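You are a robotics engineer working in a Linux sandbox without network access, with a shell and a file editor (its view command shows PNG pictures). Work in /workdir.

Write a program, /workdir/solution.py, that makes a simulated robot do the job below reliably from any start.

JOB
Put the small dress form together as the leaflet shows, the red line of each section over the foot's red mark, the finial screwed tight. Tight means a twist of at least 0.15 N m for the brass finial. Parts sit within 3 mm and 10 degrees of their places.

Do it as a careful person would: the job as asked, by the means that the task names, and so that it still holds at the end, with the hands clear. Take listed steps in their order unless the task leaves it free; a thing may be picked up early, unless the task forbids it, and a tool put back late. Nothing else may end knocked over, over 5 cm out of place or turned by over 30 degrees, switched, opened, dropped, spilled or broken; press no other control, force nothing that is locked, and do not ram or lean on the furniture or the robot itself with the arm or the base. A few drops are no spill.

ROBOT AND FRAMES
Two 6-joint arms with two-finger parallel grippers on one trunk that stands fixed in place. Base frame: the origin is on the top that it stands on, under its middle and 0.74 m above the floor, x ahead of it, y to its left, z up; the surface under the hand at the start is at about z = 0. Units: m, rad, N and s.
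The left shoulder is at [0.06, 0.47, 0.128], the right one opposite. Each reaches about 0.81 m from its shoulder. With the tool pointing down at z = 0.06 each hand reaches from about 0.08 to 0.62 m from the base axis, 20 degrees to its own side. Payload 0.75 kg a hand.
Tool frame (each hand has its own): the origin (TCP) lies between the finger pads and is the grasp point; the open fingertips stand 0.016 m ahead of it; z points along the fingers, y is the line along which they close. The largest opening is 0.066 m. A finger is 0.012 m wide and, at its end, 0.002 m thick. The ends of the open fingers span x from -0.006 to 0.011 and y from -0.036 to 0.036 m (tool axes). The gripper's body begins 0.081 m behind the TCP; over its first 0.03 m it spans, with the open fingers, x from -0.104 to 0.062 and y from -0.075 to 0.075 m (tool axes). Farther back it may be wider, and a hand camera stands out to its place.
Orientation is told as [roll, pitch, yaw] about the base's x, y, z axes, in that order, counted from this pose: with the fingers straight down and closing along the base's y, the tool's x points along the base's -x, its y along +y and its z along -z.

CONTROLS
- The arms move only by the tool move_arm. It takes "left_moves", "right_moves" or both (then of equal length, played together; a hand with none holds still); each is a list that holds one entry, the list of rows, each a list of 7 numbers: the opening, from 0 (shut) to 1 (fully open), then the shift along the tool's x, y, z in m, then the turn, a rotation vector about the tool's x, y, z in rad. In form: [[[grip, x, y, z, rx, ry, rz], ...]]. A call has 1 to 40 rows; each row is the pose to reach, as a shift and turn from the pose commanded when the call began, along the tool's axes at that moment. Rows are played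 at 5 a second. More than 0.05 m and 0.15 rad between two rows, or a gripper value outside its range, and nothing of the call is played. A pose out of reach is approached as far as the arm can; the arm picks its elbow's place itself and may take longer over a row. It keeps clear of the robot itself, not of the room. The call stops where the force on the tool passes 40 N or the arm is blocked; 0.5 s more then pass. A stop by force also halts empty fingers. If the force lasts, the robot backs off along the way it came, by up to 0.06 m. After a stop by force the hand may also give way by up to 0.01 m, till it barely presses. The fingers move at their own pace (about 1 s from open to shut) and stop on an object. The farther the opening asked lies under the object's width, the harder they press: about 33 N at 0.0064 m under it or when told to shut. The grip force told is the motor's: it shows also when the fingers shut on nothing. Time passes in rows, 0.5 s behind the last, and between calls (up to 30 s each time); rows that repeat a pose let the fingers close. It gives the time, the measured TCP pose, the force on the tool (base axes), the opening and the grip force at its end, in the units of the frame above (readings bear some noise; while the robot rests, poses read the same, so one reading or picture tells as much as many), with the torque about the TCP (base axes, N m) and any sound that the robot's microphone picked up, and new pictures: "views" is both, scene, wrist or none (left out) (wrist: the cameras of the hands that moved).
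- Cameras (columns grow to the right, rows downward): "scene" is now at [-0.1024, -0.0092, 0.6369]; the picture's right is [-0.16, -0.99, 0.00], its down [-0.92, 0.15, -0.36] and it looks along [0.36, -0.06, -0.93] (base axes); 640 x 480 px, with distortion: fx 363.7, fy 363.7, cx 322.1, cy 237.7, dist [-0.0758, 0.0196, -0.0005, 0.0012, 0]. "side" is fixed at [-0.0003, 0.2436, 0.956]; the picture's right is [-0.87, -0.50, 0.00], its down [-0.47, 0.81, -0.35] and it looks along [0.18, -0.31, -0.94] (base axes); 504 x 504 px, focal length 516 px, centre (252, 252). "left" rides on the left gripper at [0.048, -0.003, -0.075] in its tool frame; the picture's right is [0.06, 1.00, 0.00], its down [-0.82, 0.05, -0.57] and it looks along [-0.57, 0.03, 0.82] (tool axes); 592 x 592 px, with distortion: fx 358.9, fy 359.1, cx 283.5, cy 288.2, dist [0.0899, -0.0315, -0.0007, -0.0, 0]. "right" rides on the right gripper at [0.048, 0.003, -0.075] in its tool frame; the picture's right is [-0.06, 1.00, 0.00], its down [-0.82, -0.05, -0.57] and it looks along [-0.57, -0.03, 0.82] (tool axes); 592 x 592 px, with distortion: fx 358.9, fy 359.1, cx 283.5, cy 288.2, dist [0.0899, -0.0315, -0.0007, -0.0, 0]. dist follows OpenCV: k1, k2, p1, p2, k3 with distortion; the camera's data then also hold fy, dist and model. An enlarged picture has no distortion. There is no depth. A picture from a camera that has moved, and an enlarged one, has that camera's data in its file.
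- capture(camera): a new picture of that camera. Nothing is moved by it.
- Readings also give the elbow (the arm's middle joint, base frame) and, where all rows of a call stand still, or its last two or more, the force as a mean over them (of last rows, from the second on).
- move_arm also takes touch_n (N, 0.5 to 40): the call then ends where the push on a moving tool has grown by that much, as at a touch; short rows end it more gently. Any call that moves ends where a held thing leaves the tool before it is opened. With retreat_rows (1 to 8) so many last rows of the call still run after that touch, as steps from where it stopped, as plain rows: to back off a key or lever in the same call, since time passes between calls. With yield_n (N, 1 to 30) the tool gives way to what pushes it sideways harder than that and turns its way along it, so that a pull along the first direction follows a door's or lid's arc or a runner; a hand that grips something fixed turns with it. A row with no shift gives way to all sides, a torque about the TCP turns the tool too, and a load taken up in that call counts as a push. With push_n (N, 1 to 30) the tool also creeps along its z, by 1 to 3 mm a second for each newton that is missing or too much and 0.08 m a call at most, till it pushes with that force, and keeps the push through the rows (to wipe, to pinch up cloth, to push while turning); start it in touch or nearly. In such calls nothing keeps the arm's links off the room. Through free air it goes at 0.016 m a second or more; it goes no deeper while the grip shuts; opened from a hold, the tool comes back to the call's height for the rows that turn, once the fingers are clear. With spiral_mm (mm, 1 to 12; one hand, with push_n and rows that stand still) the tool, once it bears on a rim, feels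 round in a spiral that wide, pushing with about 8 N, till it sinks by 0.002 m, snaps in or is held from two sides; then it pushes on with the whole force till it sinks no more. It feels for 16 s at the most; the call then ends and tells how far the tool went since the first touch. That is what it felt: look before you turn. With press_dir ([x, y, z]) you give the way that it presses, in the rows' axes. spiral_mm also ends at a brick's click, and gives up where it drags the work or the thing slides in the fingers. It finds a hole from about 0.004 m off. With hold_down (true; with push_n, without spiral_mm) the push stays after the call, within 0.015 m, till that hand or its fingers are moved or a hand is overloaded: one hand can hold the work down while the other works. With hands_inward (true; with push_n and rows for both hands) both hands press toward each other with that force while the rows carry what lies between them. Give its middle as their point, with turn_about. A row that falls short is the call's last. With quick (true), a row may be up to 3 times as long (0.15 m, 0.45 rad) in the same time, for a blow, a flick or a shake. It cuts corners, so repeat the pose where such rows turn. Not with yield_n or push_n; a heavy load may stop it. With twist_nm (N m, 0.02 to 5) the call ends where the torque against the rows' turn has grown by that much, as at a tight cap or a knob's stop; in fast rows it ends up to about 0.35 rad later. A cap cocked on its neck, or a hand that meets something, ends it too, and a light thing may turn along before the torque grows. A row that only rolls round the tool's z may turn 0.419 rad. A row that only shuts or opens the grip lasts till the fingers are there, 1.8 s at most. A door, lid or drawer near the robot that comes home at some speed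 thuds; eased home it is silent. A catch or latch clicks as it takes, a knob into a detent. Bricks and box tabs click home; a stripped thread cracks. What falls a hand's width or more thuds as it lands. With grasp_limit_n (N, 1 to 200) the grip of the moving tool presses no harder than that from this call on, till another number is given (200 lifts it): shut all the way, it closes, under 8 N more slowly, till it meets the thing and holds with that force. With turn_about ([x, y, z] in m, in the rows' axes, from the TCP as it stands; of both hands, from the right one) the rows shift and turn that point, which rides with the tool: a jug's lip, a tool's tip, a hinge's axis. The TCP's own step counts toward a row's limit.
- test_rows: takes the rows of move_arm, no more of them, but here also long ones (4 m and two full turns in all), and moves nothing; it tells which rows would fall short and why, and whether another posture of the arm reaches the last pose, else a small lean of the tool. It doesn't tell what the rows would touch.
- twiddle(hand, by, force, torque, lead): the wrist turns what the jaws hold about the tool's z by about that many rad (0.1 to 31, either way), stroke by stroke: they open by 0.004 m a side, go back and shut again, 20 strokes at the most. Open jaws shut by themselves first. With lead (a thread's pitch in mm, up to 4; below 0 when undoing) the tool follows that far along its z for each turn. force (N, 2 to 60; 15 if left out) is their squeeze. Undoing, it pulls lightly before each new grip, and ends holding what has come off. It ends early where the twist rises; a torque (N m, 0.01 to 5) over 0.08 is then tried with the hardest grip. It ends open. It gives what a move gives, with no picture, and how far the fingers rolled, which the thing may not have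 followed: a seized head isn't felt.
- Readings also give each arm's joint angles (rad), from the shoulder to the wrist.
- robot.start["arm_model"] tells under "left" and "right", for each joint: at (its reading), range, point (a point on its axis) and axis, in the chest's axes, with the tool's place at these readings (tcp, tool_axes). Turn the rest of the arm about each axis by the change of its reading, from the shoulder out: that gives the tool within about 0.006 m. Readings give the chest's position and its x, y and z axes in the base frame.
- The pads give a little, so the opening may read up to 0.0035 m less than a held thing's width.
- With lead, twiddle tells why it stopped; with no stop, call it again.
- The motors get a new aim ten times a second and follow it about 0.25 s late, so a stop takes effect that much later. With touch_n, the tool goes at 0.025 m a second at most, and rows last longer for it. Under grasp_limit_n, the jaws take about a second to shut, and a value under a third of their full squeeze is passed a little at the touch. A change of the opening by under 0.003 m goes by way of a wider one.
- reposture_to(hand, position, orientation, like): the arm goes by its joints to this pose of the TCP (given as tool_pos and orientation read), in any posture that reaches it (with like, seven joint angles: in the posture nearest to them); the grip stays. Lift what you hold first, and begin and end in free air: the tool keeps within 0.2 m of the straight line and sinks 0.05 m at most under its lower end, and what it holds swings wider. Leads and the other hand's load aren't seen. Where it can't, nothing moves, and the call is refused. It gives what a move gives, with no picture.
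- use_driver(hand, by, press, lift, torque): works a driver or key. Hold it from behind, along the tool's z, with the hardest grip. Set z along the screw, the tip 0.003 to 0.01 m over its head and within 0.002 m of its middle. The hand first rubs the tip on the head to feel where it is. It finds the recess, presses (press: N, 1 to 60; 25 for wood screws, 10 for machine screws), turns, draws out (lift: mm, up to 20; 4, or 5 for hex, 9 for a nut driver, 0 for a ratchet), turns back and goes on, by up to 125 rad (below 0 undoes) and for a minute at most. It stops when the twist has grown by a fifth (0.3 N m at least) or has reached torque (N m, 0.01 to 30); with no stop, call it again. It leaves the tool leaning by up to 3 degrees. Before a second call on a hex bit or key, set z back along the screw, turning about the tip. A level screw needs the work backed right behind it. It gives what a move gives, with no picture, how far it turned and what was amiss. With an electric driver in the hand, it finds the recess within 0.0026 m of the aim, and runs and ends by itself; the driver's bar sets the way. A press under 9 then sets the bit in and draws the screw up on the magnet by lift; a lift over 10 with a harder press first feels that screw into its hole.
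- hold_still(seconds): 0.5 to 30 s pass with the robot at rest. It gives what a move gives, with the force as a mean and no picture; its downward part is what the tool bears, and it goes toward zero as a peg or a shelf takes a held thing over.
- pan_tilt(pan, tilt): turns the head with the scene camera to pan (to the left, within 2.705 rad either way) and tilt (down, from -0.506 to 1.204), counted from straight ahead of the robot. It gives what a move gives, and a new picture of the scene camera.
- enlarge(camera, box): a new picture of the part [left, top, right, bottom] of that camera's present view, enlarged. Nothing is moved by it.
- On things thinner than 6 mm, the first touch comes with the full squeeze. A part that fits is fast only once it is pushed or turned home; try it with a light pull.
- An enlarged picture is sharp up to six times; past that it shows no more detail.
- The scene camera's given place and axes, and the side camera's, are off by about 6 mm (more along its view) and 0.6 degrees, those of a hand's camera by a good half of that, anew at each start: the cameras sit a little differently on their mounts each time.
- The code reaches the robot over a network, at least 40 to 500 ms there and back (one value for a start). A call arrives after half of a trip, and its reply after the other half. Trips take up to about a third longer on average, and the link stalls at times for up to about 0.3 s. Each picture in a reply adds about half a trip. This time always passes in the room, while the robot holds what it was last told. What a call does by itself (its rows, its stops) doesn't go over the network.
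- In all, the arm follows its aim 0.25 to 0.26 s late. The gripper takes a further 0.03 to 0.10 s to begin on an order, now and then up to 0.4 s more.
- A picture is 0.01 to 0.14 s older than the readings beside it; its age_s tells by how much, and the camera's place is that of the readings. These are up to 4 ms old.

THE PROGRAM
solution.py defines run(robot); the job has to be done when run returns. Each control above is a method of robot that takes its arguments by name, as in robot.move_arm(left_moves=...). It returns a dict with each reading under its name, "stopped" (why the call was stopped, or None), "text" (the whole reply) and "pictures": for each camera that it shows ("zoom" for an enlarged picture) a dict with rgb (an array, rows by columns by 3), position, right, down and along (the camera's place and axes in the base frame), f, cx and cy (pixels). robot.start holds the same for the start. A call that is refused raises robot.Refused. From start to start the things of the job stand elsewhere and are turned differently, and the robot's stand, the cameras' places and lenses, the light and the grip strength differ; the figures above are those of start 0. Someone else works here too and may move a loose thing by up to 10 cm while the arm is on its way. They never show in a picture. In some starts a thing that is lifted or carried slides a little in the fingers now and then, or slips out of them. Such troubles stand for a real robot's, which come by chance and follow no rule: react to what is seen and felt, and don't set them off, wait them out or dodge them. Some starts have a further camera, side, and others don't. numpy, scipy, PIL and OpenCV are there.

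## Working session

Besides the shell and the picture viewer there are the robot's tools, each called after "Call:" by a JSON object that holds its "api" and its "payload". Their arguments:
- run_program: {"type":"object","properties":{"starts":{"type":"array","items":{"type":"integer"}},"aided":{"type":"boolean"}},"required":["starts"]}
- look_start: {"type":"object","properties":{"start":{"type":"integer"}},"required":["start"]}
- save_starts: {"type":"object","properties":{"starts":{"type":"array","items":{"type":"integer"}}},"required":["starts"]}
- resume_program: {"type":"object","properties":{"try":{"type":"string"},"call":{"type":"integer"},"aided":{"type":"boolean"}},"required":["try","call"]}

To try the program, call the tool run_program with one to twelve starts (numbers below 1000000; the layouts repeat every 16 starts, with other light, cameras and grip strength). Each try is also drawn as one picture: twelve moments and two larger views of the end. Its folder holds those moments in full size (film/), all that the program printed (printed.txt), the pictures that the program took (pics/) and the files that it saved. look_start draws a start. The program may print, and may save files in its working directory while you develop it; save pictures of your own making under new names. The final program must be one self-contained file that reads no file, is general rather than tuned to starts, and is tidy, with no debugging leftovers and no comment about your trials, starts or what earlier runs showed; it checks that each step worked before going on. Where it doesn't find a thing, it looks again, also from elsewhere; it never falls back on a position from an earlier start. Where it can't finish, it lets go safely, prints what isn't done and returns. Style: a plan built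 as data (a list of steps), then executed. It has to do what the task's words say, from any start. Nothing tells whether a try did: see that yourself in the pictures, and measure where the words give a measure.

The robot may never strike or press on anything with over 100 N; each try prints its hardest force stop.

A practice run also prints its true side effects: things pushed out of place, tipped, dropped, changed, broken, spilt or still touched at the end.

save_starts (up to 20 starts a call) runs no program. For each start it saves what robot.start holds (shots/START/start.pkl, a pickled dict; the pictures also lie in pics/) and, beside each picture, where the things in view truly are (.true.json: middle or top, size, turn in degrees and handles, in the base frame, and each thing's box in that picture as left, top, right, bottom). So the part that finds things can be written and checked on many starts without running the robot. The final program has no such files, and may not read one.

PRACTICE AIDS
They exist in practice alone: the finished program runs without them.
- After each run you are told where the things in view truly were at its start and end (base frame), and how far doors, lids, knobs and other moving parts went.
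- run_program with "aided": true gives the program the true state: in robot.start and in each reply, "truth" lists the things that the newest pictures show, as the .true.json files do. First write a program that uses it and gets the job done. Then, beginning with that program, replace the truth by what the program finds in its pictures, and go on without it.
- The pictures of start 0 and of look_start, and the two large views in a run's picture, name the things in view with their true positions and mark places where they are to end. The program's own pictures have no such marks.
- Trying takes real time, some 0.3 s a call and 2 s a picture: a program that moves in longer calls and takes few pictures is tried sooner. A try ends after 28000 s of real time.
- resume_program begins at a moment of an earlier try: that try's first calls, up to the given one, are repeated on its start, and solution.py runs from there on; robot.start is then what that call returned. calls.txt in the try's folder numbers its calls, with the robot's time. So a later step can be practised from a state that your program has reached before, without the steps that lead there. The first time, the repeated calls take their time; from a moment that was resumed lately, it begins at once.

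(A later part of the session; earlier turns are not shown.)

```bash
cd /workdir && cat src/e_fit.py src/f_find.py
```

```text
# ---------------------------------------------------------------- fitting shapes to pictures

def told_pose(picture):
    u, _, vt = np.linalg.svd(np.array([picture["right"], picture["down"], picture["along"]]).T)
    return pose(u @ vt, picture["position"])


def undistorted(picture):
    rgb = np.ascontiguousarray(picture["rgb"])
    if "dist" not in picture:
        return rgb
    lens, pinhole = (np.array([[picture["f"], 0, picture["cx"] - 0.5], [0, picture[fy], picture["cy"] - 0.5], [0, 0, 1]])
                     for fy in ("fy", "f"))
    maps = cv2.initUndistortRectifyMap(lens, np.array(picture["dist"]), None, pinhole, rgb.shape[1::-1], cv2.CV_32FC1)
    return cv2.remap(rgb, *maps, cv2.INTER_CUBIC, borderMode=cv2.BORDER_REPLICATE)


def stitched(tiles):
    """One picture from enlarged ones of a camera that stood still."""
    f = tiles[0]["f"]
    ends = np.array([(np.array([[0, 0], t["rgb"].shape[1::-1]]) - [t["cx"], t["cy"]]) * f / t["f"] for t in tiles])
    centre, size = -ends[:, 0].min(0) - 8, (np.ptp(ends, axis=(0, 1)) - 16).astype(int)
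    rgb = np.zeros((size[1], size[0], 3), np.uint8)
    for border in (cv2.BORDER_REPLICATE, cv2.BORDER_TRANSPARENT):
        for tile in tiles:
            scale = f / tile["f"]
            warp = np.c_[np.eye(2) * scale, centre - 0.5 - scale * (np.array([tile["cx"], tile["cy"]]) - 0.5)]
            cv2.warpAffine(np.ascontiguousarray(tile["rgb"]), warp, tuple(size.tolist()), rgb, cv2.INTER_LINEAR, border)
    return dict(tiles[0], rgb=rgb, cx=centre[0], cy=centre[1])


@dataclass
class Sighting:
    """A pose fitted to a picture, the edges' weight and pull on it, and the share of the points that lie on edges."""
    T: np.ndarray
    weight: np.ndarray
    pull: np.ndarray
    share: float
    count: int


class View:
    """A picture and the frame of the camera that took it."""

    def __init__(self, picture, camera):
        self.camera, self.f, self.rgb = camera, picture["f"], undistorted(picture)
        self.centre = np.array([picture["cx"], picture["cy"]]) - 0.5
        self.size = np.array(self.rgb.shape[1::-1])
        r, g, b = np.moveaxis(np.log(cv2.GaussianBlur(self.rgb.astype(np.float32), (0, 0), 0.7) + 25), -1, 0)
        self.tones = np.dstack([(r + g + b) / 3, (r - g) * 1.5, (g - b) * 1.2])
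        self.grain = 1.5 * np.median(norm(np.diff(self.tones[::4], axis=1))) + 0.002
        self.maps = {}

    @property
    def eye(self):
        return self.camera.T[:3, 3]

    def scale(self, X):
        """Pixels to the metre at this point."""
        return self.f / max(apply(inverse(self.camera.T), X)[2], 0.02)

    def project(self, X):
        Y = apply(inverse(self.camera.T), X)
        return self.f * Y[..., :2] / np.maximum(Y[..., 2:], 1e-3) + self.centre

    def ray(self, pixel):
        flat = (np.asarray(pixel) - self.centre) / self.f
        return unit(np.concatenate([flat, np.ones_like(flat[..., :1])], -1) @ self.camera.T[:3, :3].T)

    def at_height(self, pixel, z):
        ray = self.ray(pixel)
        return self.eye + ray * (z - self.eye[2]) / ray[..., 2:]

    def inside(self, pixels, border=3):
        return np.all((pixels > border) & (pixels < self.size - 1 - border), -1)

    def sample(self, image, pixels):
        at = pixels.astype(np.float32).reshape(len(pixels), -1, 2)
        values = cv2.remap(image, at, None, cv2.INTER_LINEAR, borderMode=cv2.BORDER_REPLICATE)
        return values.reshape(pixels.shape[:-1] + image.shape[2:])

    @cached_property
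    def shades(self):
        r, g, b = np.moveaxis(np.log(cv2.GaussianBlur(self.rgb.astype(np.float32), (0, 0), 1) + 8), -1, 0)
        shades = np.dstack([(r + g + b) / 3, r - g, g - b])
        some = shades[::6, ::6].reshape(-1, 3)
        grey = (norm(some[:, 1:] - [0, 0.05]) < 0.14) & (some[:, 0] > 4.3)
        return shades - (np.median(some[grey], 0) if grey.sum() > 100 else np.float32([4.8, 0, 0.05]))

    def colour(self, pixels, *names):
        """How far, from 0 to 1, the picture shows one of these colours there."""
        shades = self.sample(self.shades, pixels)
        within = [np.minimum(shades - COLOURS[name][0], COLOURS[name][1] - shades) / [0.15, 0.04, 0.04] for name in names]
        return np.clip(0.7 + np.min(within, -1), 0, 1).max(0) * self.inside(pixels, 0)

    def trace(self, shape, T, hiders=(), spacing=5):
        """Points and directions, in the shape's frame, of its edges that this picture should show."""
        rows = shape.facing(apply(inverse(T), self.eye))
        X = apply(T, rows[:, 0])
        pixels = self.project(X)
        along = self.project(X + rows[:, 1] @ T[:3, :3].T * MM) - pixels
        shown = np.flatnonzero(self.inside(pixels) & (norm(along) * norm(X - self.eye) > 0.15 * self.f * MM))
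        shown = shown[in_sight(X[shown], self.eye, [(shape, T, -0.12 * MM), *hiders])]
        cells = (pixels[shown] // spacing) @ [3, 30000] + np.arctan2(*along[shown].T) % np.pi // (np.pi / 3)
        return rows[shown[np.unique(cells, return_index=True)[1]], :2]

    def lay(self, T, trace):
        """The traced points in the base frame and in the picture, and their normals in the picture."""
        X = apply(T, trace[:, 0])
        pixels = self.project(X)
        along = unit(self.project(X + trace[:, 1] @ T[:3, :3].T * 1e-4) - pixels)
        return X, pixels, along[:, ::-1] * [1, -1]

    def edges_across(self, pixels, normals, reach):
        """The offsets and the clearness of the edges that cross each normal."""
        steps = np.arange(-reach - 2, reach + 3)
        aside = normals[:, ::-1] * [1, -1]
        places = pixels[:, None] + normals[:, None] * steps[:, None]
        strips = np.array([self.sample(self.tones, places + k * aside[:, None]) for k in (-2, 0, 2)])
        across = norm(np.gradient(strips.mean(0), axis=1))
        lengthwise = norm(strips[2] - strips[0]) / 4
        before, here, after = across[:, :-2], across[:, 1:-1], across[:, 2:]
        peak = (here > before) & (here >= after) & (here > 2 * lengthwise[:, 1:-1]) & self.inside(places[:, 1:-1], 1)
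        offsets = steps[1:-1] + 0.5 * (before - after) / np.minimum(before - 2 * here + after, -1e-9)
        strength = np.maximum(here - self.grain, 0)
        return np.where(peak, offsets, 0), peak * strength / (strength + 2.5 * self.grain)

    def line_maps(self, cell):
        """For eight directions, how clearly an edge of it passes through or beside each cell of the picture."""
        if cell not in self.maps:
            gx, gy = (cv2.Sobel(self.tones, cv2.CV_32F, *k, scale=1 / 8) for k in ((1, 0), (0, 1)))
            double = np.sum(gx * gx - gy * gy, -1) + 2j * np.sum(gx * gy, -1)
            strength = np.maximum(np.sqrt(abs(double)) - 1.5 * self.grain, 0)
            strength, angle = strength / (strength + 3 * self.grain), np.angle(double)
            square = np.ones((cell, cell), np.uint8)
            maps = [cv2.dilate((strength * np.clip(3 * np.cos(angle - k * np.pi / 4) - 1.8, 0, 1)).astype(np.float32),
                               square)[cell // 2::cell, cell // 2::cell] for k in range(8)]
            self.maps[cell] = [np.pad(cv2.GaussianBlur(m, (0, 0), 0.6), 60) for m in maps]
        return self.maps[cell]

    def colour_map(self, cell, names):
        if (cell, names) not in self.maps:
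            pixels = np.dstack(np.meshgrid(*(np.arange(cell // 2, size, cell) for size in self.size)))
            self.maps[cell, names] = np.pad(self.colour(pixels, *names).astype(np.float32), 60)
        return self.maps[cell, names]

    def slide(self, T, trace, reach, coarseness=0.9 * MM, patches=()):
        """The pose, shifted across the view by up to the reach, that lays the most points on edges, and its score.

        Patches of pixels, colours and a weight add to the score where they come to lie on those colours.
        """
        X, pixels, normals = self.lay(T, trace[::len(trace) // 200 + 1])
        middle = X.mean(0)
        cell = int(np.clip(round(self.scale(middle) * coarseness), 2, 6))
        n = int(np.clip(reach * self.scale(middle) / cell, 1, 59))

        def gathered(maps, pixels):
            spots = (np.clip(pixels + 0.5, 0, self.size - 1) // cell).astype(int) + 60
            return sum(m[y - n:y + n + 1, x - n:x + n + 1] for m, (x, y) in zip(maps, spots)) / len(spots)

        kinds = np.round(np.arctan2(normals[:, 1], normals[:, 0]) * 8 / np.pi).astype(int) % 8
        score = gathered([self.line_maps(cell)[k] for k in kinds], pixels)
        for patch, names, weight in patches:
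            score += weight * gathered(itertools.repeat(self.colour_map(cell, names)), patch)
        gy, gx = np.mgrid[-n:n + 1, -n:n + 1]
        best = np.argmax(score * (1 - 0.1 * (gx ** 2 + gy ** 2) / n ** 2))
        ray = self.ray(self.project(middle) + cell * np.array([gx.flat[best], gy.flat[best]]))
        return shifted(T, self.eye + ray * norm(middle - self.eye) - middle), score.flat[best]

    def edge_terms(self, T, trace, spread):
        """The weight of the twist that would bring the traced points onto their likeliest edges, and its pull."""
        X, pixels, normals = self.lay(T, trace)
        offsets, clearness = self.edges_across(pixels, normals, int(2.5 * spread) + 1)
        likely = clearness * np.exp(-0.5 * (offsets / spread) ** 2)
        misses, trust = offsets[np.arange(len(X)), likely.argmax(1)], likely.max(1) ** 2 / (likely.sum(1) + 0.05)
        R = self.camera.T[:3, :3]
        Y = (X - self.eye) @ R
        slope = np.c_[normals, -np.sum(normals * Y[:, :2], 1) / Y[:, 2]] * self.f / Y[:, 2:] @ R.T
        J = np.c_[slope, np.cross(X - T[:3, 3], slope)]
        noise = 0.4 + 0.15 * spread ** 2 + (0.15 * MM * self.f / Y[:, 2]) ** 2
        weighted = J.T * trust / noise * min(1, 60 / len(X))
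        return weighted @ J, weighted @ misses

    def fit(self, shape, T, prior, covariance, hiders=(), spreads=(8, 5, 3, 2, 1.3, 1.3)):
        """Moves the shape from T till its edges lie on the picture's, held toward a prior pose."""
        for round_, spread in enumerate(spreads):
            if round_ % 2 == 0:
                trace = self.trace(shape, T, hiders)
            if len(trace) < 8:
                return Sighting(T, np.zeros((6, 6)), np.zeros(6), 0.0, 0)
            for _ in range(2):
                weight, pull = self.edge_terms(T, trace, spread)
                step = np.linalg.solve(np.eye(6) + covariance @ weight, covariance @ pull + twist_between(T, prior))
                T, pull = nudged(T, step), pull - weight @ step
        X, pixels, normals = self.lay(T, trace)
        offsets, clearness = self.edges_across(pixels, normals, 3)
        near = abs(offsets) < 0.8 + 0.2 * MM * self.scale(X.mean(0))
        return Sighting(T, weight, pull, float(np.minimum(2 * clearness * near, 1).max(1).mean()), len(trace))


def in_sight(X, eye, hiders):
    """Which points none of the hiders (shape, pose, margin) hides from the eye."""
    clear = np.ones(len(X), bool)
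    for shape, T, margin in hiders:
        local = inverse(T)
        clear[clear] = ~shape.hides(apply(local, X[clear]), apply(local, eye), margin)
    return clear


# ---------------------------------------------------------------- finding things

HALF_TURN = pose(about_z(np.pi))


def red_vote(view, shape, T, hiders):
    """Millimetres of the red line that show where they should, less those that don't."""
    X = apply(T, shape.red[:, 0])
    facing = np.sum(shape.red[:, 2] @ T[:3, :3].T * unit(view.eye - X), 1) > 0.25
    X = X[facing & view.inside(view.project(X))]
    X = X[in_sight(X, view.eye, [(shape, T, -0.3 * MM), *hiders])]
    if not len(X):
        return 0.0
    across = X[:, None] + np.outer([-3, -1.5, 0, 1.5, 3], T[:3, 0]) * MM
    return np.sum(2 * view.colour(view.project(across), "red").max(1) - 1)


def mark_of(thing, tilt):
    """What gives the thing away at this tilt: a colour or the hole, its place on the thing and its radius."""
    if thing.looks.mark == "canvas" and tilt in (0, 180):
        return "hole", UP * thing.shape.height * (tilt == 0), 6 * MM
    box = thing.shape.solids[1].box if thing.name == "pole" else thing.shape.box
    return thing.looks.mark, box.mean(0), np.sort(box[1] - box[0])[1] / 2


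def seeds(view, mark, radius, height, hiders, count=5):
    """Places at this height where the mark gathers at about its size."""
    step = max(2 * MM, radius / 20)
    grid = np.stack(np.meshgrid(*(np.arange(a, b, step) for a, b in TABLE.T), [height]), -1)[:, :, 0]
    pixels = view.project(grid)

    def blur(values, size):
        return cv2.GaussianBlur(values.astype(np.float32), (0, 0), size / step)

    if mark == "hole":
        light, wood = blur(view.sample(view.shades, pixels)[..., 0], MM), blur(view.colour(pixels, "wood"), MM)
        ring = [np.round(level(a)[:2] * 11 * MM / step).astype(int) for a in np.arange(12) * np.pi / 6]
        light_around, wood_around = (np.array([np.roll(m, k, (0, 1)) for k in ring]) for m in (light, wood))
        gathered = (light_around.mean(0) - 0.5 * light_around.std(0) - blur(light, 3 * MM) - 0.15) * wood_around.mean(0)
    else:
        marked = view.colour(pixels, mark)
        gathered = blur(marked, 0.55 * radius) - 2 * blur(marked, 2 * radius)
    peaks = (gathered == cv2.dilate(gathered, np.ones([int(2 * radius / step) | 1] * 2, np.uint8))) & (gathered > 0.03)
    places = grid[peaks][np.argsort(-gathered[peaks])]
    return places[in_sight(places + 0.03 * (places - view.eye), view.eye, hiders) | (radius > 0.05)][:count]


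def rest_spreads(thing, T):
    """How far a thing that was just found may be from where it seems, as the arguments of scatter."""
    middle = pose(None, apply(T, thing.shape.middle))
    if thing.name in FLAT:
        return np.array([20, 20, 0.3]) * MM, np.array([0.1, 0.1, 20]) * DEG, middle
    return np.array([20, 20, 5]) * MM, np.array([4 if thing.name == "pole" else 10] * 2 + [30]) * DEG, middle


def leaning(thing):
    """The upset of a thing that leans on a board's edge in another way than is believed."""
    return 3 * MM, np.array([11, 11, 8]) * DEG, pose(None, thing.middle)


def pushed(thing):
    """The upset of a flat thing that someone has pushed over the table."""
    return np.array([35, 35, 0.1]) * MM, np.array([0.1, 0.1, 12]) * DEG, pose(None, thing.middle)


def patches(view, thing, T):
    """Pixels just inside the thing's outline, which should show its colours, and just outside, which shouldn't."""
    shape = thing.shape
    cloud = shape.solids[0].corners.reshape(-1, 3) if thing.name == "pole" else shape.cloud[::len(shape.cloud) // 500 + 1]
    hull = cv2.convexHull(view.project(apply(T, cloud)).astype(np.float32))[:, 0]
    loop = np.vstack([hull, hull[:1]])
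    run = np.r_[0, np.cumsum(norm(np.diff(loop, axis=0)))]
    rim = np.stack([np.interp(np.arange(40) * run[-1] / 40, run, loop[:, k]) for k in (0, 1)], 1)
    outward = unit(np.roll(rim, -1, 0) - np.roll(rim, 1, 0))[:, ::-1] * [1, -1]
    aside = outward * view.scale(T[:3, 3]) * (3 * MM + 0.02 * np.ptp(shape.box, axis=0)[0])
    return [(rim - aside, thing.looks.colours, 0.5), (rim + aside, (thing.looks.mark,), -0.5)]


def likeness(view, thing, sighting, hiders):
    """How well edges, colours and the red line agree with the thing in that pose."""
    if sighting.count < 20:
        return 0.0
    within, without = (view.colour(patch[view.inside(patch) | ~view.inside(patch).any()], *names).mean()
                       for patch, names, _ in patches(view, thing, sighting.T))
    return (sighting.share * min(1, (within - without) / 0.6)
            + 0.06 * np.tanh(red_vote(view, thing.shape, sighting.T, hiders) / 15))


def laid_out(view, thing, R, spot, place, reach):
    """The score and the pose of the thing, turned so, where it fits best with its spot about at the place."""
    T, score = pose(R, place - R @ spot), 0.0
    for _ in range(1 + (reach > 40 * MM)):
        trace = view.trace(thing.shape, T, spacing=4)
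        if len(trace) > 20:
            T, score = view.slide(T, trace, reach, 2 * MM + reach / 25, patches(view, thing, T))
            T = pose(R, view.at_height(view.project(apply(T, spot)), place[2]) - R @ spot)
    return score, T


def candidates(view, thing, hiders, slack):
    """Likeness and pose of the thing wherever it may be, the best first. Slack is what the camera's error adds."""
    shape, results = thing.shape, []
    for tilt in thing.looks.tilts:
        mark, spot, radius = mark_of(thing, tilt)
        tipped = about_x(tilt * DEG)
        height = spot @ tipped[2] - (shape.cloud @ tipped[2]).min() + (0 if thing.name in FLAT else 5 * MM)
        for place in seeds(view, mark, radius, height, hiders):
            tried = [laid_out(view, thing, about_z(yaw * DEG) @ tipped, spot, place, 4 * MM + 0.5 * radius)
                     for yaw in thing.looks.turns]
            for score, T in sorted(tried, key=lambda t: -t[0])[:3]:
                if score > 0.4:
                    sighting = view.fit(shape, T, T, scatter(T, *rest_spreads(thing, T)) + slack(T), hiders)
                    odd = 0.04 * (tilt != 0) + 0.5 * (angle_between(sighting.T[:3, 2], UP) - abs(tilt) * DEG) ** 2
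                    results.append((likeness(view, thing, sighting, hiders) - odd, sighting.T))
    return sorted(results, key=lambda r: -r[0])
```

```bash
cd /workdir && cat src/g_arm.py src/h_hand.py src/i_room.py
```

```text
# ---------------------------------------------------------------- the arm's joints and body
# Joint angles are the same for both arms here, and poses count from the shoulder.

UPPER_ARM, ELBOW_BEND, FOREARM, WRIST_TO_TCP = np.hypot(0.3, 0.06), np.arctan2(0.06, 0.3), 0.3, 0.1998
LOWEST = np.array([-2.6, -1.7, 0.45, -2.9, 0.2, -2.9])
HIGHEST = np.array([2.6, 1.17, 3.05, 2.9, 2.16, 2.9])
OPENING = 0.066
DOWN = np.diag([-1.0, 1.0, -1.0])


def link_poses(q):
    """The poses of the upper arm, the forearm, the wrist and the tool."""
    upper = about_z(q[0]) @ about_y(q[1])
    fore = upper @ about_y(q[2])
    wrist = fore @ about_z(q[3]) @ about_y(q[4])
    elbow = upper @ [0.06, 0, 0.3]
    centre = elbow + fore[:, 2] * FOREARM
    return (pose(upper), pose(fore, elbow), pose(wrist, centre),
            pose(wrist @ about_z(q[5]), centre + wrist[:, 2] * WRIST_TO_TCP))


def tool_pose(q):
    return link_poses(q)[3]


def joints_for(T):
    """The joint angles that reach the pose, or come nearest, with the elbow up and the wrist bent forward."""
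    centre = T[:3, 3] - T[:3, 2] * WRIST_TO_TCP
    span = np.clip(norm(centre), 0.05, UPPER_ARM + FOREARM - 1e-9)
    raised = np.arccos((UPPER_ARM ** 2 + span ** 2 - FOREARM ** 2) / (2 * UPPER_ARM * span))
    bent = np.arccos((span ** 2 - UPPER_ARM ** 2 - FOREARM ** 2) / (2 * UPPER_ARM * FOREARM))
    q0, q1, q2 = heading(centre), angle_between(centre, UP) - raised - ELBOW_BEND, bent + ELBOW_BEND
    M = (about_z(q0) @ about_y(q1 + q2)).T @ T[:3, :3]
    return np.array([q0, q1, q2, heading(M[:, 2]), np.arccos(np.clip(M[2, 2], -1, 1)), np.arctan2(M[2, 1], -M[2, 0])])


def within_range(q):
    return bool(np.all(q > LOWEST) and np.all(q < HIGHEST))


def joint_axes(q):
    """Each joint's axis and a point on it."""
    upper, fore, wrist, _ = link_poses(q)
    return (np.array([UP, upper[:3, 1], upper[:3, 1], fore[:3, 2], wrist[:3, 1], wrist[:3, 2]]),
            np.array([upper[:3, 3]] * 2 + [fore[:3, 3]] + [wrist[:3, 3]] * 3))


def gravity_torques(q):
    upper, fore, wrist, tool = link_poses(q)
    masses = [(0.8, 1, apply(upper, [0.04, 0, 0.195])), (0.32, 2, apply(fore, [0, 0, 0.105])),
              (0.41, 3, apply(fore, [0, 0, 0.24])), (0.12, 4, apply(wrist, [0, 0, 0.045])),
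              (0.65, 5, apply(tool, [-0.018, 0, -0.095]))]
    axes, points = joint_axes(q)
    return sum(-9.81 * kg * np.sum(np.cross(UP, axes) * (at - points), 1) * (np.arange(6) <= last)
               for kg, last, at in masses)


class Linkage(Frame):
    """The tool as seen from the shoulder. Its unknowns are each joint's zero error and its give under load."""
    size = 12

    def __init__(self, shoulder):
        super().__init__(np.eye(4), shoulder)
        self.errors, self.read, self.q = np.zeros(12), np.zeros(6), np.zeros(6)

    def error(self, q):
        return self.errors[:6] + self.errors[6:] * gravity_torques(q)

    def nudge(self, step):
        self.errors = self.errors + step
        self.q = self.read + self.error(self.read)
        self.local = tool_pose(self.q)

    def slopes(self):
        axes, points = joint_axes(self.q)
        J = np.kron(np.eye(2), self.parent.T[:3, :3]) @ np.c_[np.cross(axes, self.local[:3, 3] - points), axes].T
        return np.c_[J, J * gravity_torques(self.read)]


def block(x, y, z):
    return Prism([(end, *x, *y) for end in z])


def pointing(azimuth, tilt):
    """The tool's axes when it leans from straight down toward the azimuth, its camera underneath."""
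    return about_z(azimuth) @ about_y(-tilt) @ DOWN


# The link that each piece rides on, its shape, and how far it keeps off things when it has to come close.
BODY = [
    (0, Shape([block((-25, 25), (-50, 50), (90, 300)), block((0, 85), (-50, 50), (275, 325))], spacing=30 * MM), 15 * MM),
    (1, Shape([block((-25, 25), (-42, 42), (-20, 90)), block((-22, 22), (-28, 28), (90, 320))], spacing=22 * MM), 12 * MM),
    (2, Shape([block((-45, 22), (-30, 30), (-15, 70))], spacing=18 * MM), 10 * MM),
    (3, Shape([block((-22, 22), (-75, 75), (-100, -81)), block((-45, 25), (-25, 25), (-135, -100)),
               block((-108, -45), (-25, 25), (-143, -103)), block((22, 62), (-18, 18), (-105, -78))],
              spacing=8 * MM), 6 * MM),
]
FINGERS = {side: Shape([Prism([(z, x0, x1, *sorted((0, side * thick))) for z, x0, x1, thick in
                               [(-81, -28, 30, 30), (-50, -28, 30, 24), (16, -6, 9, 2.5)]])], spacing=5 * MM)
           for side in (-1, 1)}
PEDESTAL = Shape([Lathe([(-128, 104), (-108, 104), (-50, 74)], sharp=(1,)), Lathe([(-50, 74), (-42, 74), (25, 48)], sharp=(1,))],
                 spacing=4 * MM)  # from the shoulder
MAST = Shape([Lathe([(0, 54), (12, 54)]), block((-35, 35), (-35, 35), (0, 50)),
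              Prism([(40, -35, 15, -22, 22), (600, -175, -125, -22, 22)])], spacing=6 * MM)


# ---------------------------------------------------------------- moving a hand

class Trouble(Exception):
    """Something didn't go as planned."""


class Servos:
    """Learns how far the joints come to rest off their aims.

    Each has a droop, a give under load and a friction, and for either direction a rest that holds only near by.
    """

    def __init__(self):
        self.terms = np.c_[[0, 0.2, 0.22, 0, 0, 0], [0, 0.12, 0.04, 0.5, 0.4, 0], [0.26, 0.75, 0.4, 0.15, 0.18, 0.33],
                           np.zeros((6, 2))] * DEG
        self.P = np.tile(np.diag([0.2, 0.08, 0.15, 0.2, 0.2]) ** 2 * DEG ** 2, (6, 1, 1))

    @staticmethod
    def factors(q, ways):
        return np.c_[np.ones(6), gravity_torques(q), -ways, (1 + ways) / 2, (1 - ways) / 2]

    def lag(self, q, ways):
        return np.sum(self.terms * self.factors(q, ways), 1)

    def travel(self, kept):
        scale = np.array([1, 1, 1, kept, kept])
        self.terms *= scale
        self.P = self.P * np.outer(scale, scale) + np.diag([0.05, 0, 0, 0.2, 0.2]) ** 2 * DEG ** 2 * (1 - kept ** 2)

    def learn(self, q, ways, lag):
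        for joint, h in enumerate(self.factors(q, ways)):
            if abs(ways[joint]) == 1:
                P = self.P[joint] + np.diag(h * [0, 0, 0, 1, 1]) * (0.1 * DEG) ** 2
                gain = P @ h / (h @ P @ h + (0.03 * DEG) ** 2)
                self.terms[joint] += gain * (lag[joint] - h @ self.terms[joint])
                self.P[joint] = P - np.outer(gain, h @ P)


def between(A, B, t):
    return nudged(A, t * twist_between(A, B))


def apart(A, B, arm=0.1):
    """How far two poses differ, in m, with a turn counted at this distance."""
    twist = twist_between(A, B)
    return np.hypot(norm(twist[:3]), arm * norm(twist[3:]))


def paced(line, pace):
    """Joint angles, a set for each row, that run along the line from rest to rest."""
    poses = [tool_pose(q) for q in line]
    steps = [max(apart(A, B, 0.28) / (0.032 * pace), abs(change).max() / 0.13, 1e-9)
             for A, B, change in zip(poses, poses[1:], np.diff(line, axis=0))]
    run = np.r_[0, np.cumsum(steps)]
    speeds = np.arange(1, int(run[-1]) + 5)
    speeds = np.minimum(np.minimum(speeds, speeds[::-1]), 3)
    return np.stack([np.interp(np.cumsum(speeds) / speeds.sum() * run[-1], run, angles) for angles in line.T], 1)


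class Hand:
    SLACK = np.r_[[0.4 * MM] * 3, [0.08 * DEG] * 3]

    def __init__(self, cell, side):
        self.cell, self.side, start, add = cell, side, cell.robot.start, cell.belief.add
        self.outward = 1 if side == "left" else -1
        self.base = pose(None, start["chest position"] + np.array(start["arm_model"][side]["point"][1]))
        self.shoulder = add(Frame(self.base), np.r_[[5 * MM] * 3, [0.6 * DEG] * 3])
        self.linkage = add(Linkage(self.shoulder), np.r_[[2.0] * 6, 0, 0.07, 0.07, 0.4, 0.4, 0.4] * DEG)
        self.tool = add(Frame(np.eye(4), self.linkage), self.SLACK)
        self.mount = inverse(self.read_pose(start)) @ told_pose(start["pictures"][side])
        self.camera = add(Frame(self.mount, self.tool), np.r_[[3.5 * MM] * 3, [0.35 * DEG] * 3])
        self.servos, self.held, self.taken_at, self.opening = Servos(), None, None, OPENING
        self.grip, self.aim, self.aim_known = 1.0, self.read_pose(start), False
        self.rest = pose(DOWN, self.base[:3, 3] + [0.27, 0, 0.15])
        self.read(start)

    def read_pose(self, reply):
        R = Rotation.from_euler("xyz", reply[f"{self.side}_orientation"]).as_matrix()
        return pose(R @ DOWN, reply[f"{self.side}_tool_pos"])

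    def read(self, reply):
        self.width = reply[f"{self.side}_grip_width"]
        read = joints_for(inverse(self.base) @ self.read_pose(reply))
        kept = np.exp(-norm(read - self.linkage.read) / 0.4)
        self.linkage.read = read
        self.linkage.nudge(0)
        self.cell.belief.fade(self.tool, kept, self.SLACK)
        self.tool.local = between(np.eye(4), self.tool.local, kept)

    @property
    def q(self):
        return self.linkage.q

    @property
    def T(self):
        return self.tool.T

    def joints(self, T):
        """The true joint angles for a true pose of the tool, or None where it is out of reach."""
        q = joints_for(inverse(self.shoulder.T) @ T @ inverse(self.tool.local))
        return q if within_range(q - self.linkage.errors[:6]) and within_range(q) else None

    def line(self, A, B, step=8 * MM):
        """The joint angles along a straight line, or None where the arm can't follow it."""
        line = [self.joints(between(A, B, t)) for t in np.linspace(0, 1, int(apart(A, B) / step) + 2)]
        if all(q is not None for q in line) and abs(np.diff(line, axis=0)).max() < 0.25 + 12 * step:
            return np.array(line)

    def pieces(self, q, opening):
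        """The shape, the pose and the margin of each piece of the arm, the fingers last."""
        links = [self.shoulder.T @ T for T in link_poses(q)]
        return ([(shape, links[link], margin) for link, shape, margin in BODY]
                + [(shape, links[3] @ pose(None, (0, side * opening / 2, 0)), 2 * MM) for side, shape in FINGERS.items()])

    def aim_for(self, q, ways):
        read = q - self.linkage.error(q)
        return self.base @ tool_pose(read - self.servos.lag(read, ways))

    def lose_aim(self):
        """After a call that chose its own end, the commanded pose can only be guessed."""
        self.aim, self.aim_known = self.aim_for(self.q, np.zeros(6)), False

    def regain_aim(self):
        if not self.aim_known:
            aim = self.aim_for(self.q, np.zeros(6))
            orientation = Rotation.from_matrix(aim[:3, :3] @ DOWN).as_euler("xyz")
            like = np.insert(self.linkage.read * [-self.outward, 1, 1, -self.outward, 1, -self.outward], 2, 0)
            self.cell.call("reposture_to", hand=self.side, position=aim[:3, 3].tolist(),
                           orientation=orientation.tolist(), like=like.tolist())
            self.aim, self.aim_known = aim, True

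    def lose_load(self):
        self.cell.belief.attach(self.held, None)
        self.held.found, self.held = False, None

    def play(self, aims, **options):
        for part in np.array_split(aims, (len(aims) + 39) // 40):
            rows = [[self.grip, *T[:3, 3].tolist(), *turn_of(T[:3, :3]).tolist()] for T in inverse(self.aim) @ part]
            reply = self.cell.call("move_arm", **{f"{self.side}_moves": [rows]}, **options)
            self.aim = part[-1]
            if reply["stopped"]:
                self.lose_aim()
                if self.held and "left the tool" in reply["stopped"]:
                    self.lose_load()
                raise Trouble(f"the {self.side} hand was {reply['stopped']}")

    def follow(self, lines, pace=1.0, free=True, **options):
        """Moves along lines of true joint angles, each joint led by its friction and at last left without strain."""
        path, ways, aims = np.vstack([paced(line, pace) for line in lines]), np.zeros(6), []
        if free:
            self.servos.travel(np.exp(-norm(path[-1] - self.q) / 0.4))
        for before, q in zip([self.q, *path], path):
            ways = np.clip(ways + (q - before) / (0.04 * DEG), -1, 1)
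            aims.append(self.aim_for(q, ways))
        self.play(np.array(aims + aims[-1:] * 2 + [self.aim_for(path[-1], 0 * ways)]), **options)
        if free and self.aim_known:
            if apart(tool_pose(self.q), tool_pose(path[-1])) > 9 * MM:
                raise Trouble(f"the {self.side} hand is held up")
            self.servos.learn(self.linkage.read, ways, self.linkage.read - joints_for(inverse(self.base) @ aims[-1]))

    def glide(self, T, pace=0.4, **options):
        """Moves straight to the pose."""
        goal, line = self.joints(T), self.line(self.T, T)
        if goal is None:
            raise Trouble(f"the {self.side} hand can't reach that far")
        if line is None and apart(self.T, T) > 30 * MM:
            raise Trouble(f"the {self.side} hand can't go straight there")
        self.follow([np.linspace(self.q, goal, 4) if line is None else line], pace, **options)

    def settle(self, T, within, tries, spot=(0, 0, 0), weights=1.0):
        """Moves straight to the pose, and again till the readings put a spot of the tool that near its place."""
        for _ in range(tries):
            miss = twist_between(self.T @ pose(None, spot), T @ pose(None, spot))
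            if np.hypot(norm(miss[:3] * weights), 0.06 * norm(miss[3:])) > within:
                self.glide(T)

    def open_to(self, width):
        self.grip, self.opening = float(np.clip(width / OPENING, 0, 1)), width or self.opening
        self.play(np.array([self.aim] * 3))


# ---------------------------------------------------------------- keeping clear

def strain(q):
    """A cost that grows as joints near their ends or the arm nears a singular posture."""
    if q is None:
        return np.inf
    return np.sum(np.exp((LOWEST - q) / 0.2) + np.exp((q - HIGHEST) / 0.1))


class Room:
    """Everything that one hand has to keep off. Poses, by name, may stand in for those of things; None leaves one out."""
    FAR = 38 * MM

    def __init__(self, cell, hand, **poses):
        self.hand, self.cell = hand, cell
        solids = [(t.shape, poses.get(t.name, t.T)) for t in cell.found() if "board" not in t.name and t is not hand.held]
        solids += cell.fixtures()
        solids += [piece[:2] for other in cell.hands if other is not hand for piece in other.pieces(other.q, other.width)]
        clouds = [apply(T, shape.cloud) for shape, T in solids if T is not None]
        self.tree = cKDTree(np.vstack(clouds + [cell.clutter]), balanced_tree=False, compact_nodes=False)

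    def distance(self, X, margin):
        return self.tree.query(X, distance_upper_bound=self.FAR + margin)[0].min() - margin

    def height(self, X):
        X = X[X[:, 2] < 2 * self.FAR]
        return (X[:, 2] - self.cell.floor(X, 2 * MM)).min(initial=np.inf)

    def gap(self, q, opening, load=None, grasping=False):
        """How much more than they must the arm and its load keep off everything, the arm itself included."""
        pieces = self.hand.pieces(q, opening) + ([(load.shape, self.hand.shoulder.T @ tool_pose(q) @ load.local, 2 * MM)]
                                                 if load else [])
        clouds, gap = [apply(T, shape.cloud[::len(shape.cloud) // 1500 + 1]) for shape, T, _ in pieces], self.FAR
        outer = np.vstack(clouds[3:])[::5]
        for shape, T, margin in pieces[:2]:
            if max(solid.depth(apply(inverse(T), outer)).max() for solid in shape.solids) > -margin:
                return -1.0
        for X, (shape, _, margin) in zip(clouds, pieces):
            height = self.height(X)
            if grasping and shape in FINGERS.values():
                gap = min(gap, 2 * self.distance(X, margin) if height > 0.7 * MM else -1.0)
            else:
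                gap = min(gap, self.distance(X, margin), height - margin)
        return gap

    def gap_along(self, A, B, opening):
        line = self.hand.line(A, B, 18 * MM + apart(A, B) / 20)
        gap = -1.0 if line is None else self.FAR
        for q in [] if line is None else line:
            if gap > 0:
                gap = min(gap, self.gap(q, opening, grasping=True))
        return gap

    def standoff(self, T, opening):
        """The gap that is kept on the way between the tool's pose and the best place to come from, and that place."""
        back = unit(np.cross(T[:3, 1], UP))
        back *= np.sign(back @ (T[:3, 0] * 0.1 - T[:3, 2]))
        best = (-1.0, T)
        for rank, way in enumerate([-T[:3, 2] * 55 * MM, UP * 60 * MM, back * 50 * MM + UP * 8 * MM]):
            if best[0] < 5 * MM:
                gap = self.gap_along(T, shifted(T, way), opening) * 0.7 ** rank
                best = max(best, (gap, shifted(T, way)), key=lambda option: option[0])
        return best

    def route(self, goal, opening, load, margin):
        """Lines of joint angles to the goal that keep the margin, except near their ends."""
        hand, start, random = self.hand, self.hand.q, np.random.default_rng(0)
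        reach = np.array([0.45, 0.45, 0.4, 0.15, 0.22, 0.12])
        ends = [(q, min(self.gap(q, opening, load), margin) - 2 * MM) for q in (start, goal)]

        def free(q):
            needed = min(margin, *(gap + 0.12 * norm((q - end) * reach) for end, gap in ends))
            return self.gap(q, opening, load) > needed

        def passable(a, b):
            count = int(norm((a - b) * reach) / (8 * MM + margin / 2)) + 2
            return all(free(a + (b - a) * (k + 0.5) / count) for k in random.permutation(count))

        rest = hand.joints(hand.rest)
        nearby = [hand.joints(shifted(T, UP * rise + unit(hand.base[:3, 3] - T[:3, 3]) * inward))
                  for T in (hand.T, hand.shoulder.T @ tool_pose(goal))
                  for rise, inward in ((0.06, 0), (0.13, 0), (0.02, 0.07), (0.1, 0.12))]
        nodes, known = [start, goal], {}
        for spread in (0, 0.02, 0.04, 0.06, 0.09, 0.12):
            mixes = random.dirichlet([1, 1, 0.6], 30) @ [start, goal, rest] + random.normal(0, spread / reach, (30, 6))
            nodes += [q for q in (mixes if spread else nearby) if q is not None and within_range(q) and free(q)]
            cost = norm((np.array(nodes)[:, None] - nodes) * reach) + 0.05
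            for _ in range(60):
                for (i, j), clear in known.items():
                    cost[i, j] = cost[j, i] = cost[i, j] if clear else 0
                before, way = dijkstra(cost, indices=0, return_predecessors=True)[1], [1]
                while way[0] > 0:
                    way.insert(0, before[way[0]])
                if way[0] < 0:
                    break
                for i, j in zip(way, way[1:]):
                    if (i, j) not in known:
                        known[i, j] = passable(nodes[i], nodes[j])
                    if not known[i, j]:
                        break
                else:
                    return [np.linspace(nodes[i], nodes[j], 25) for i, j in zip(way, way[1:])]
        raise Trouble(f"the {hand.side} hand has no free way")
```

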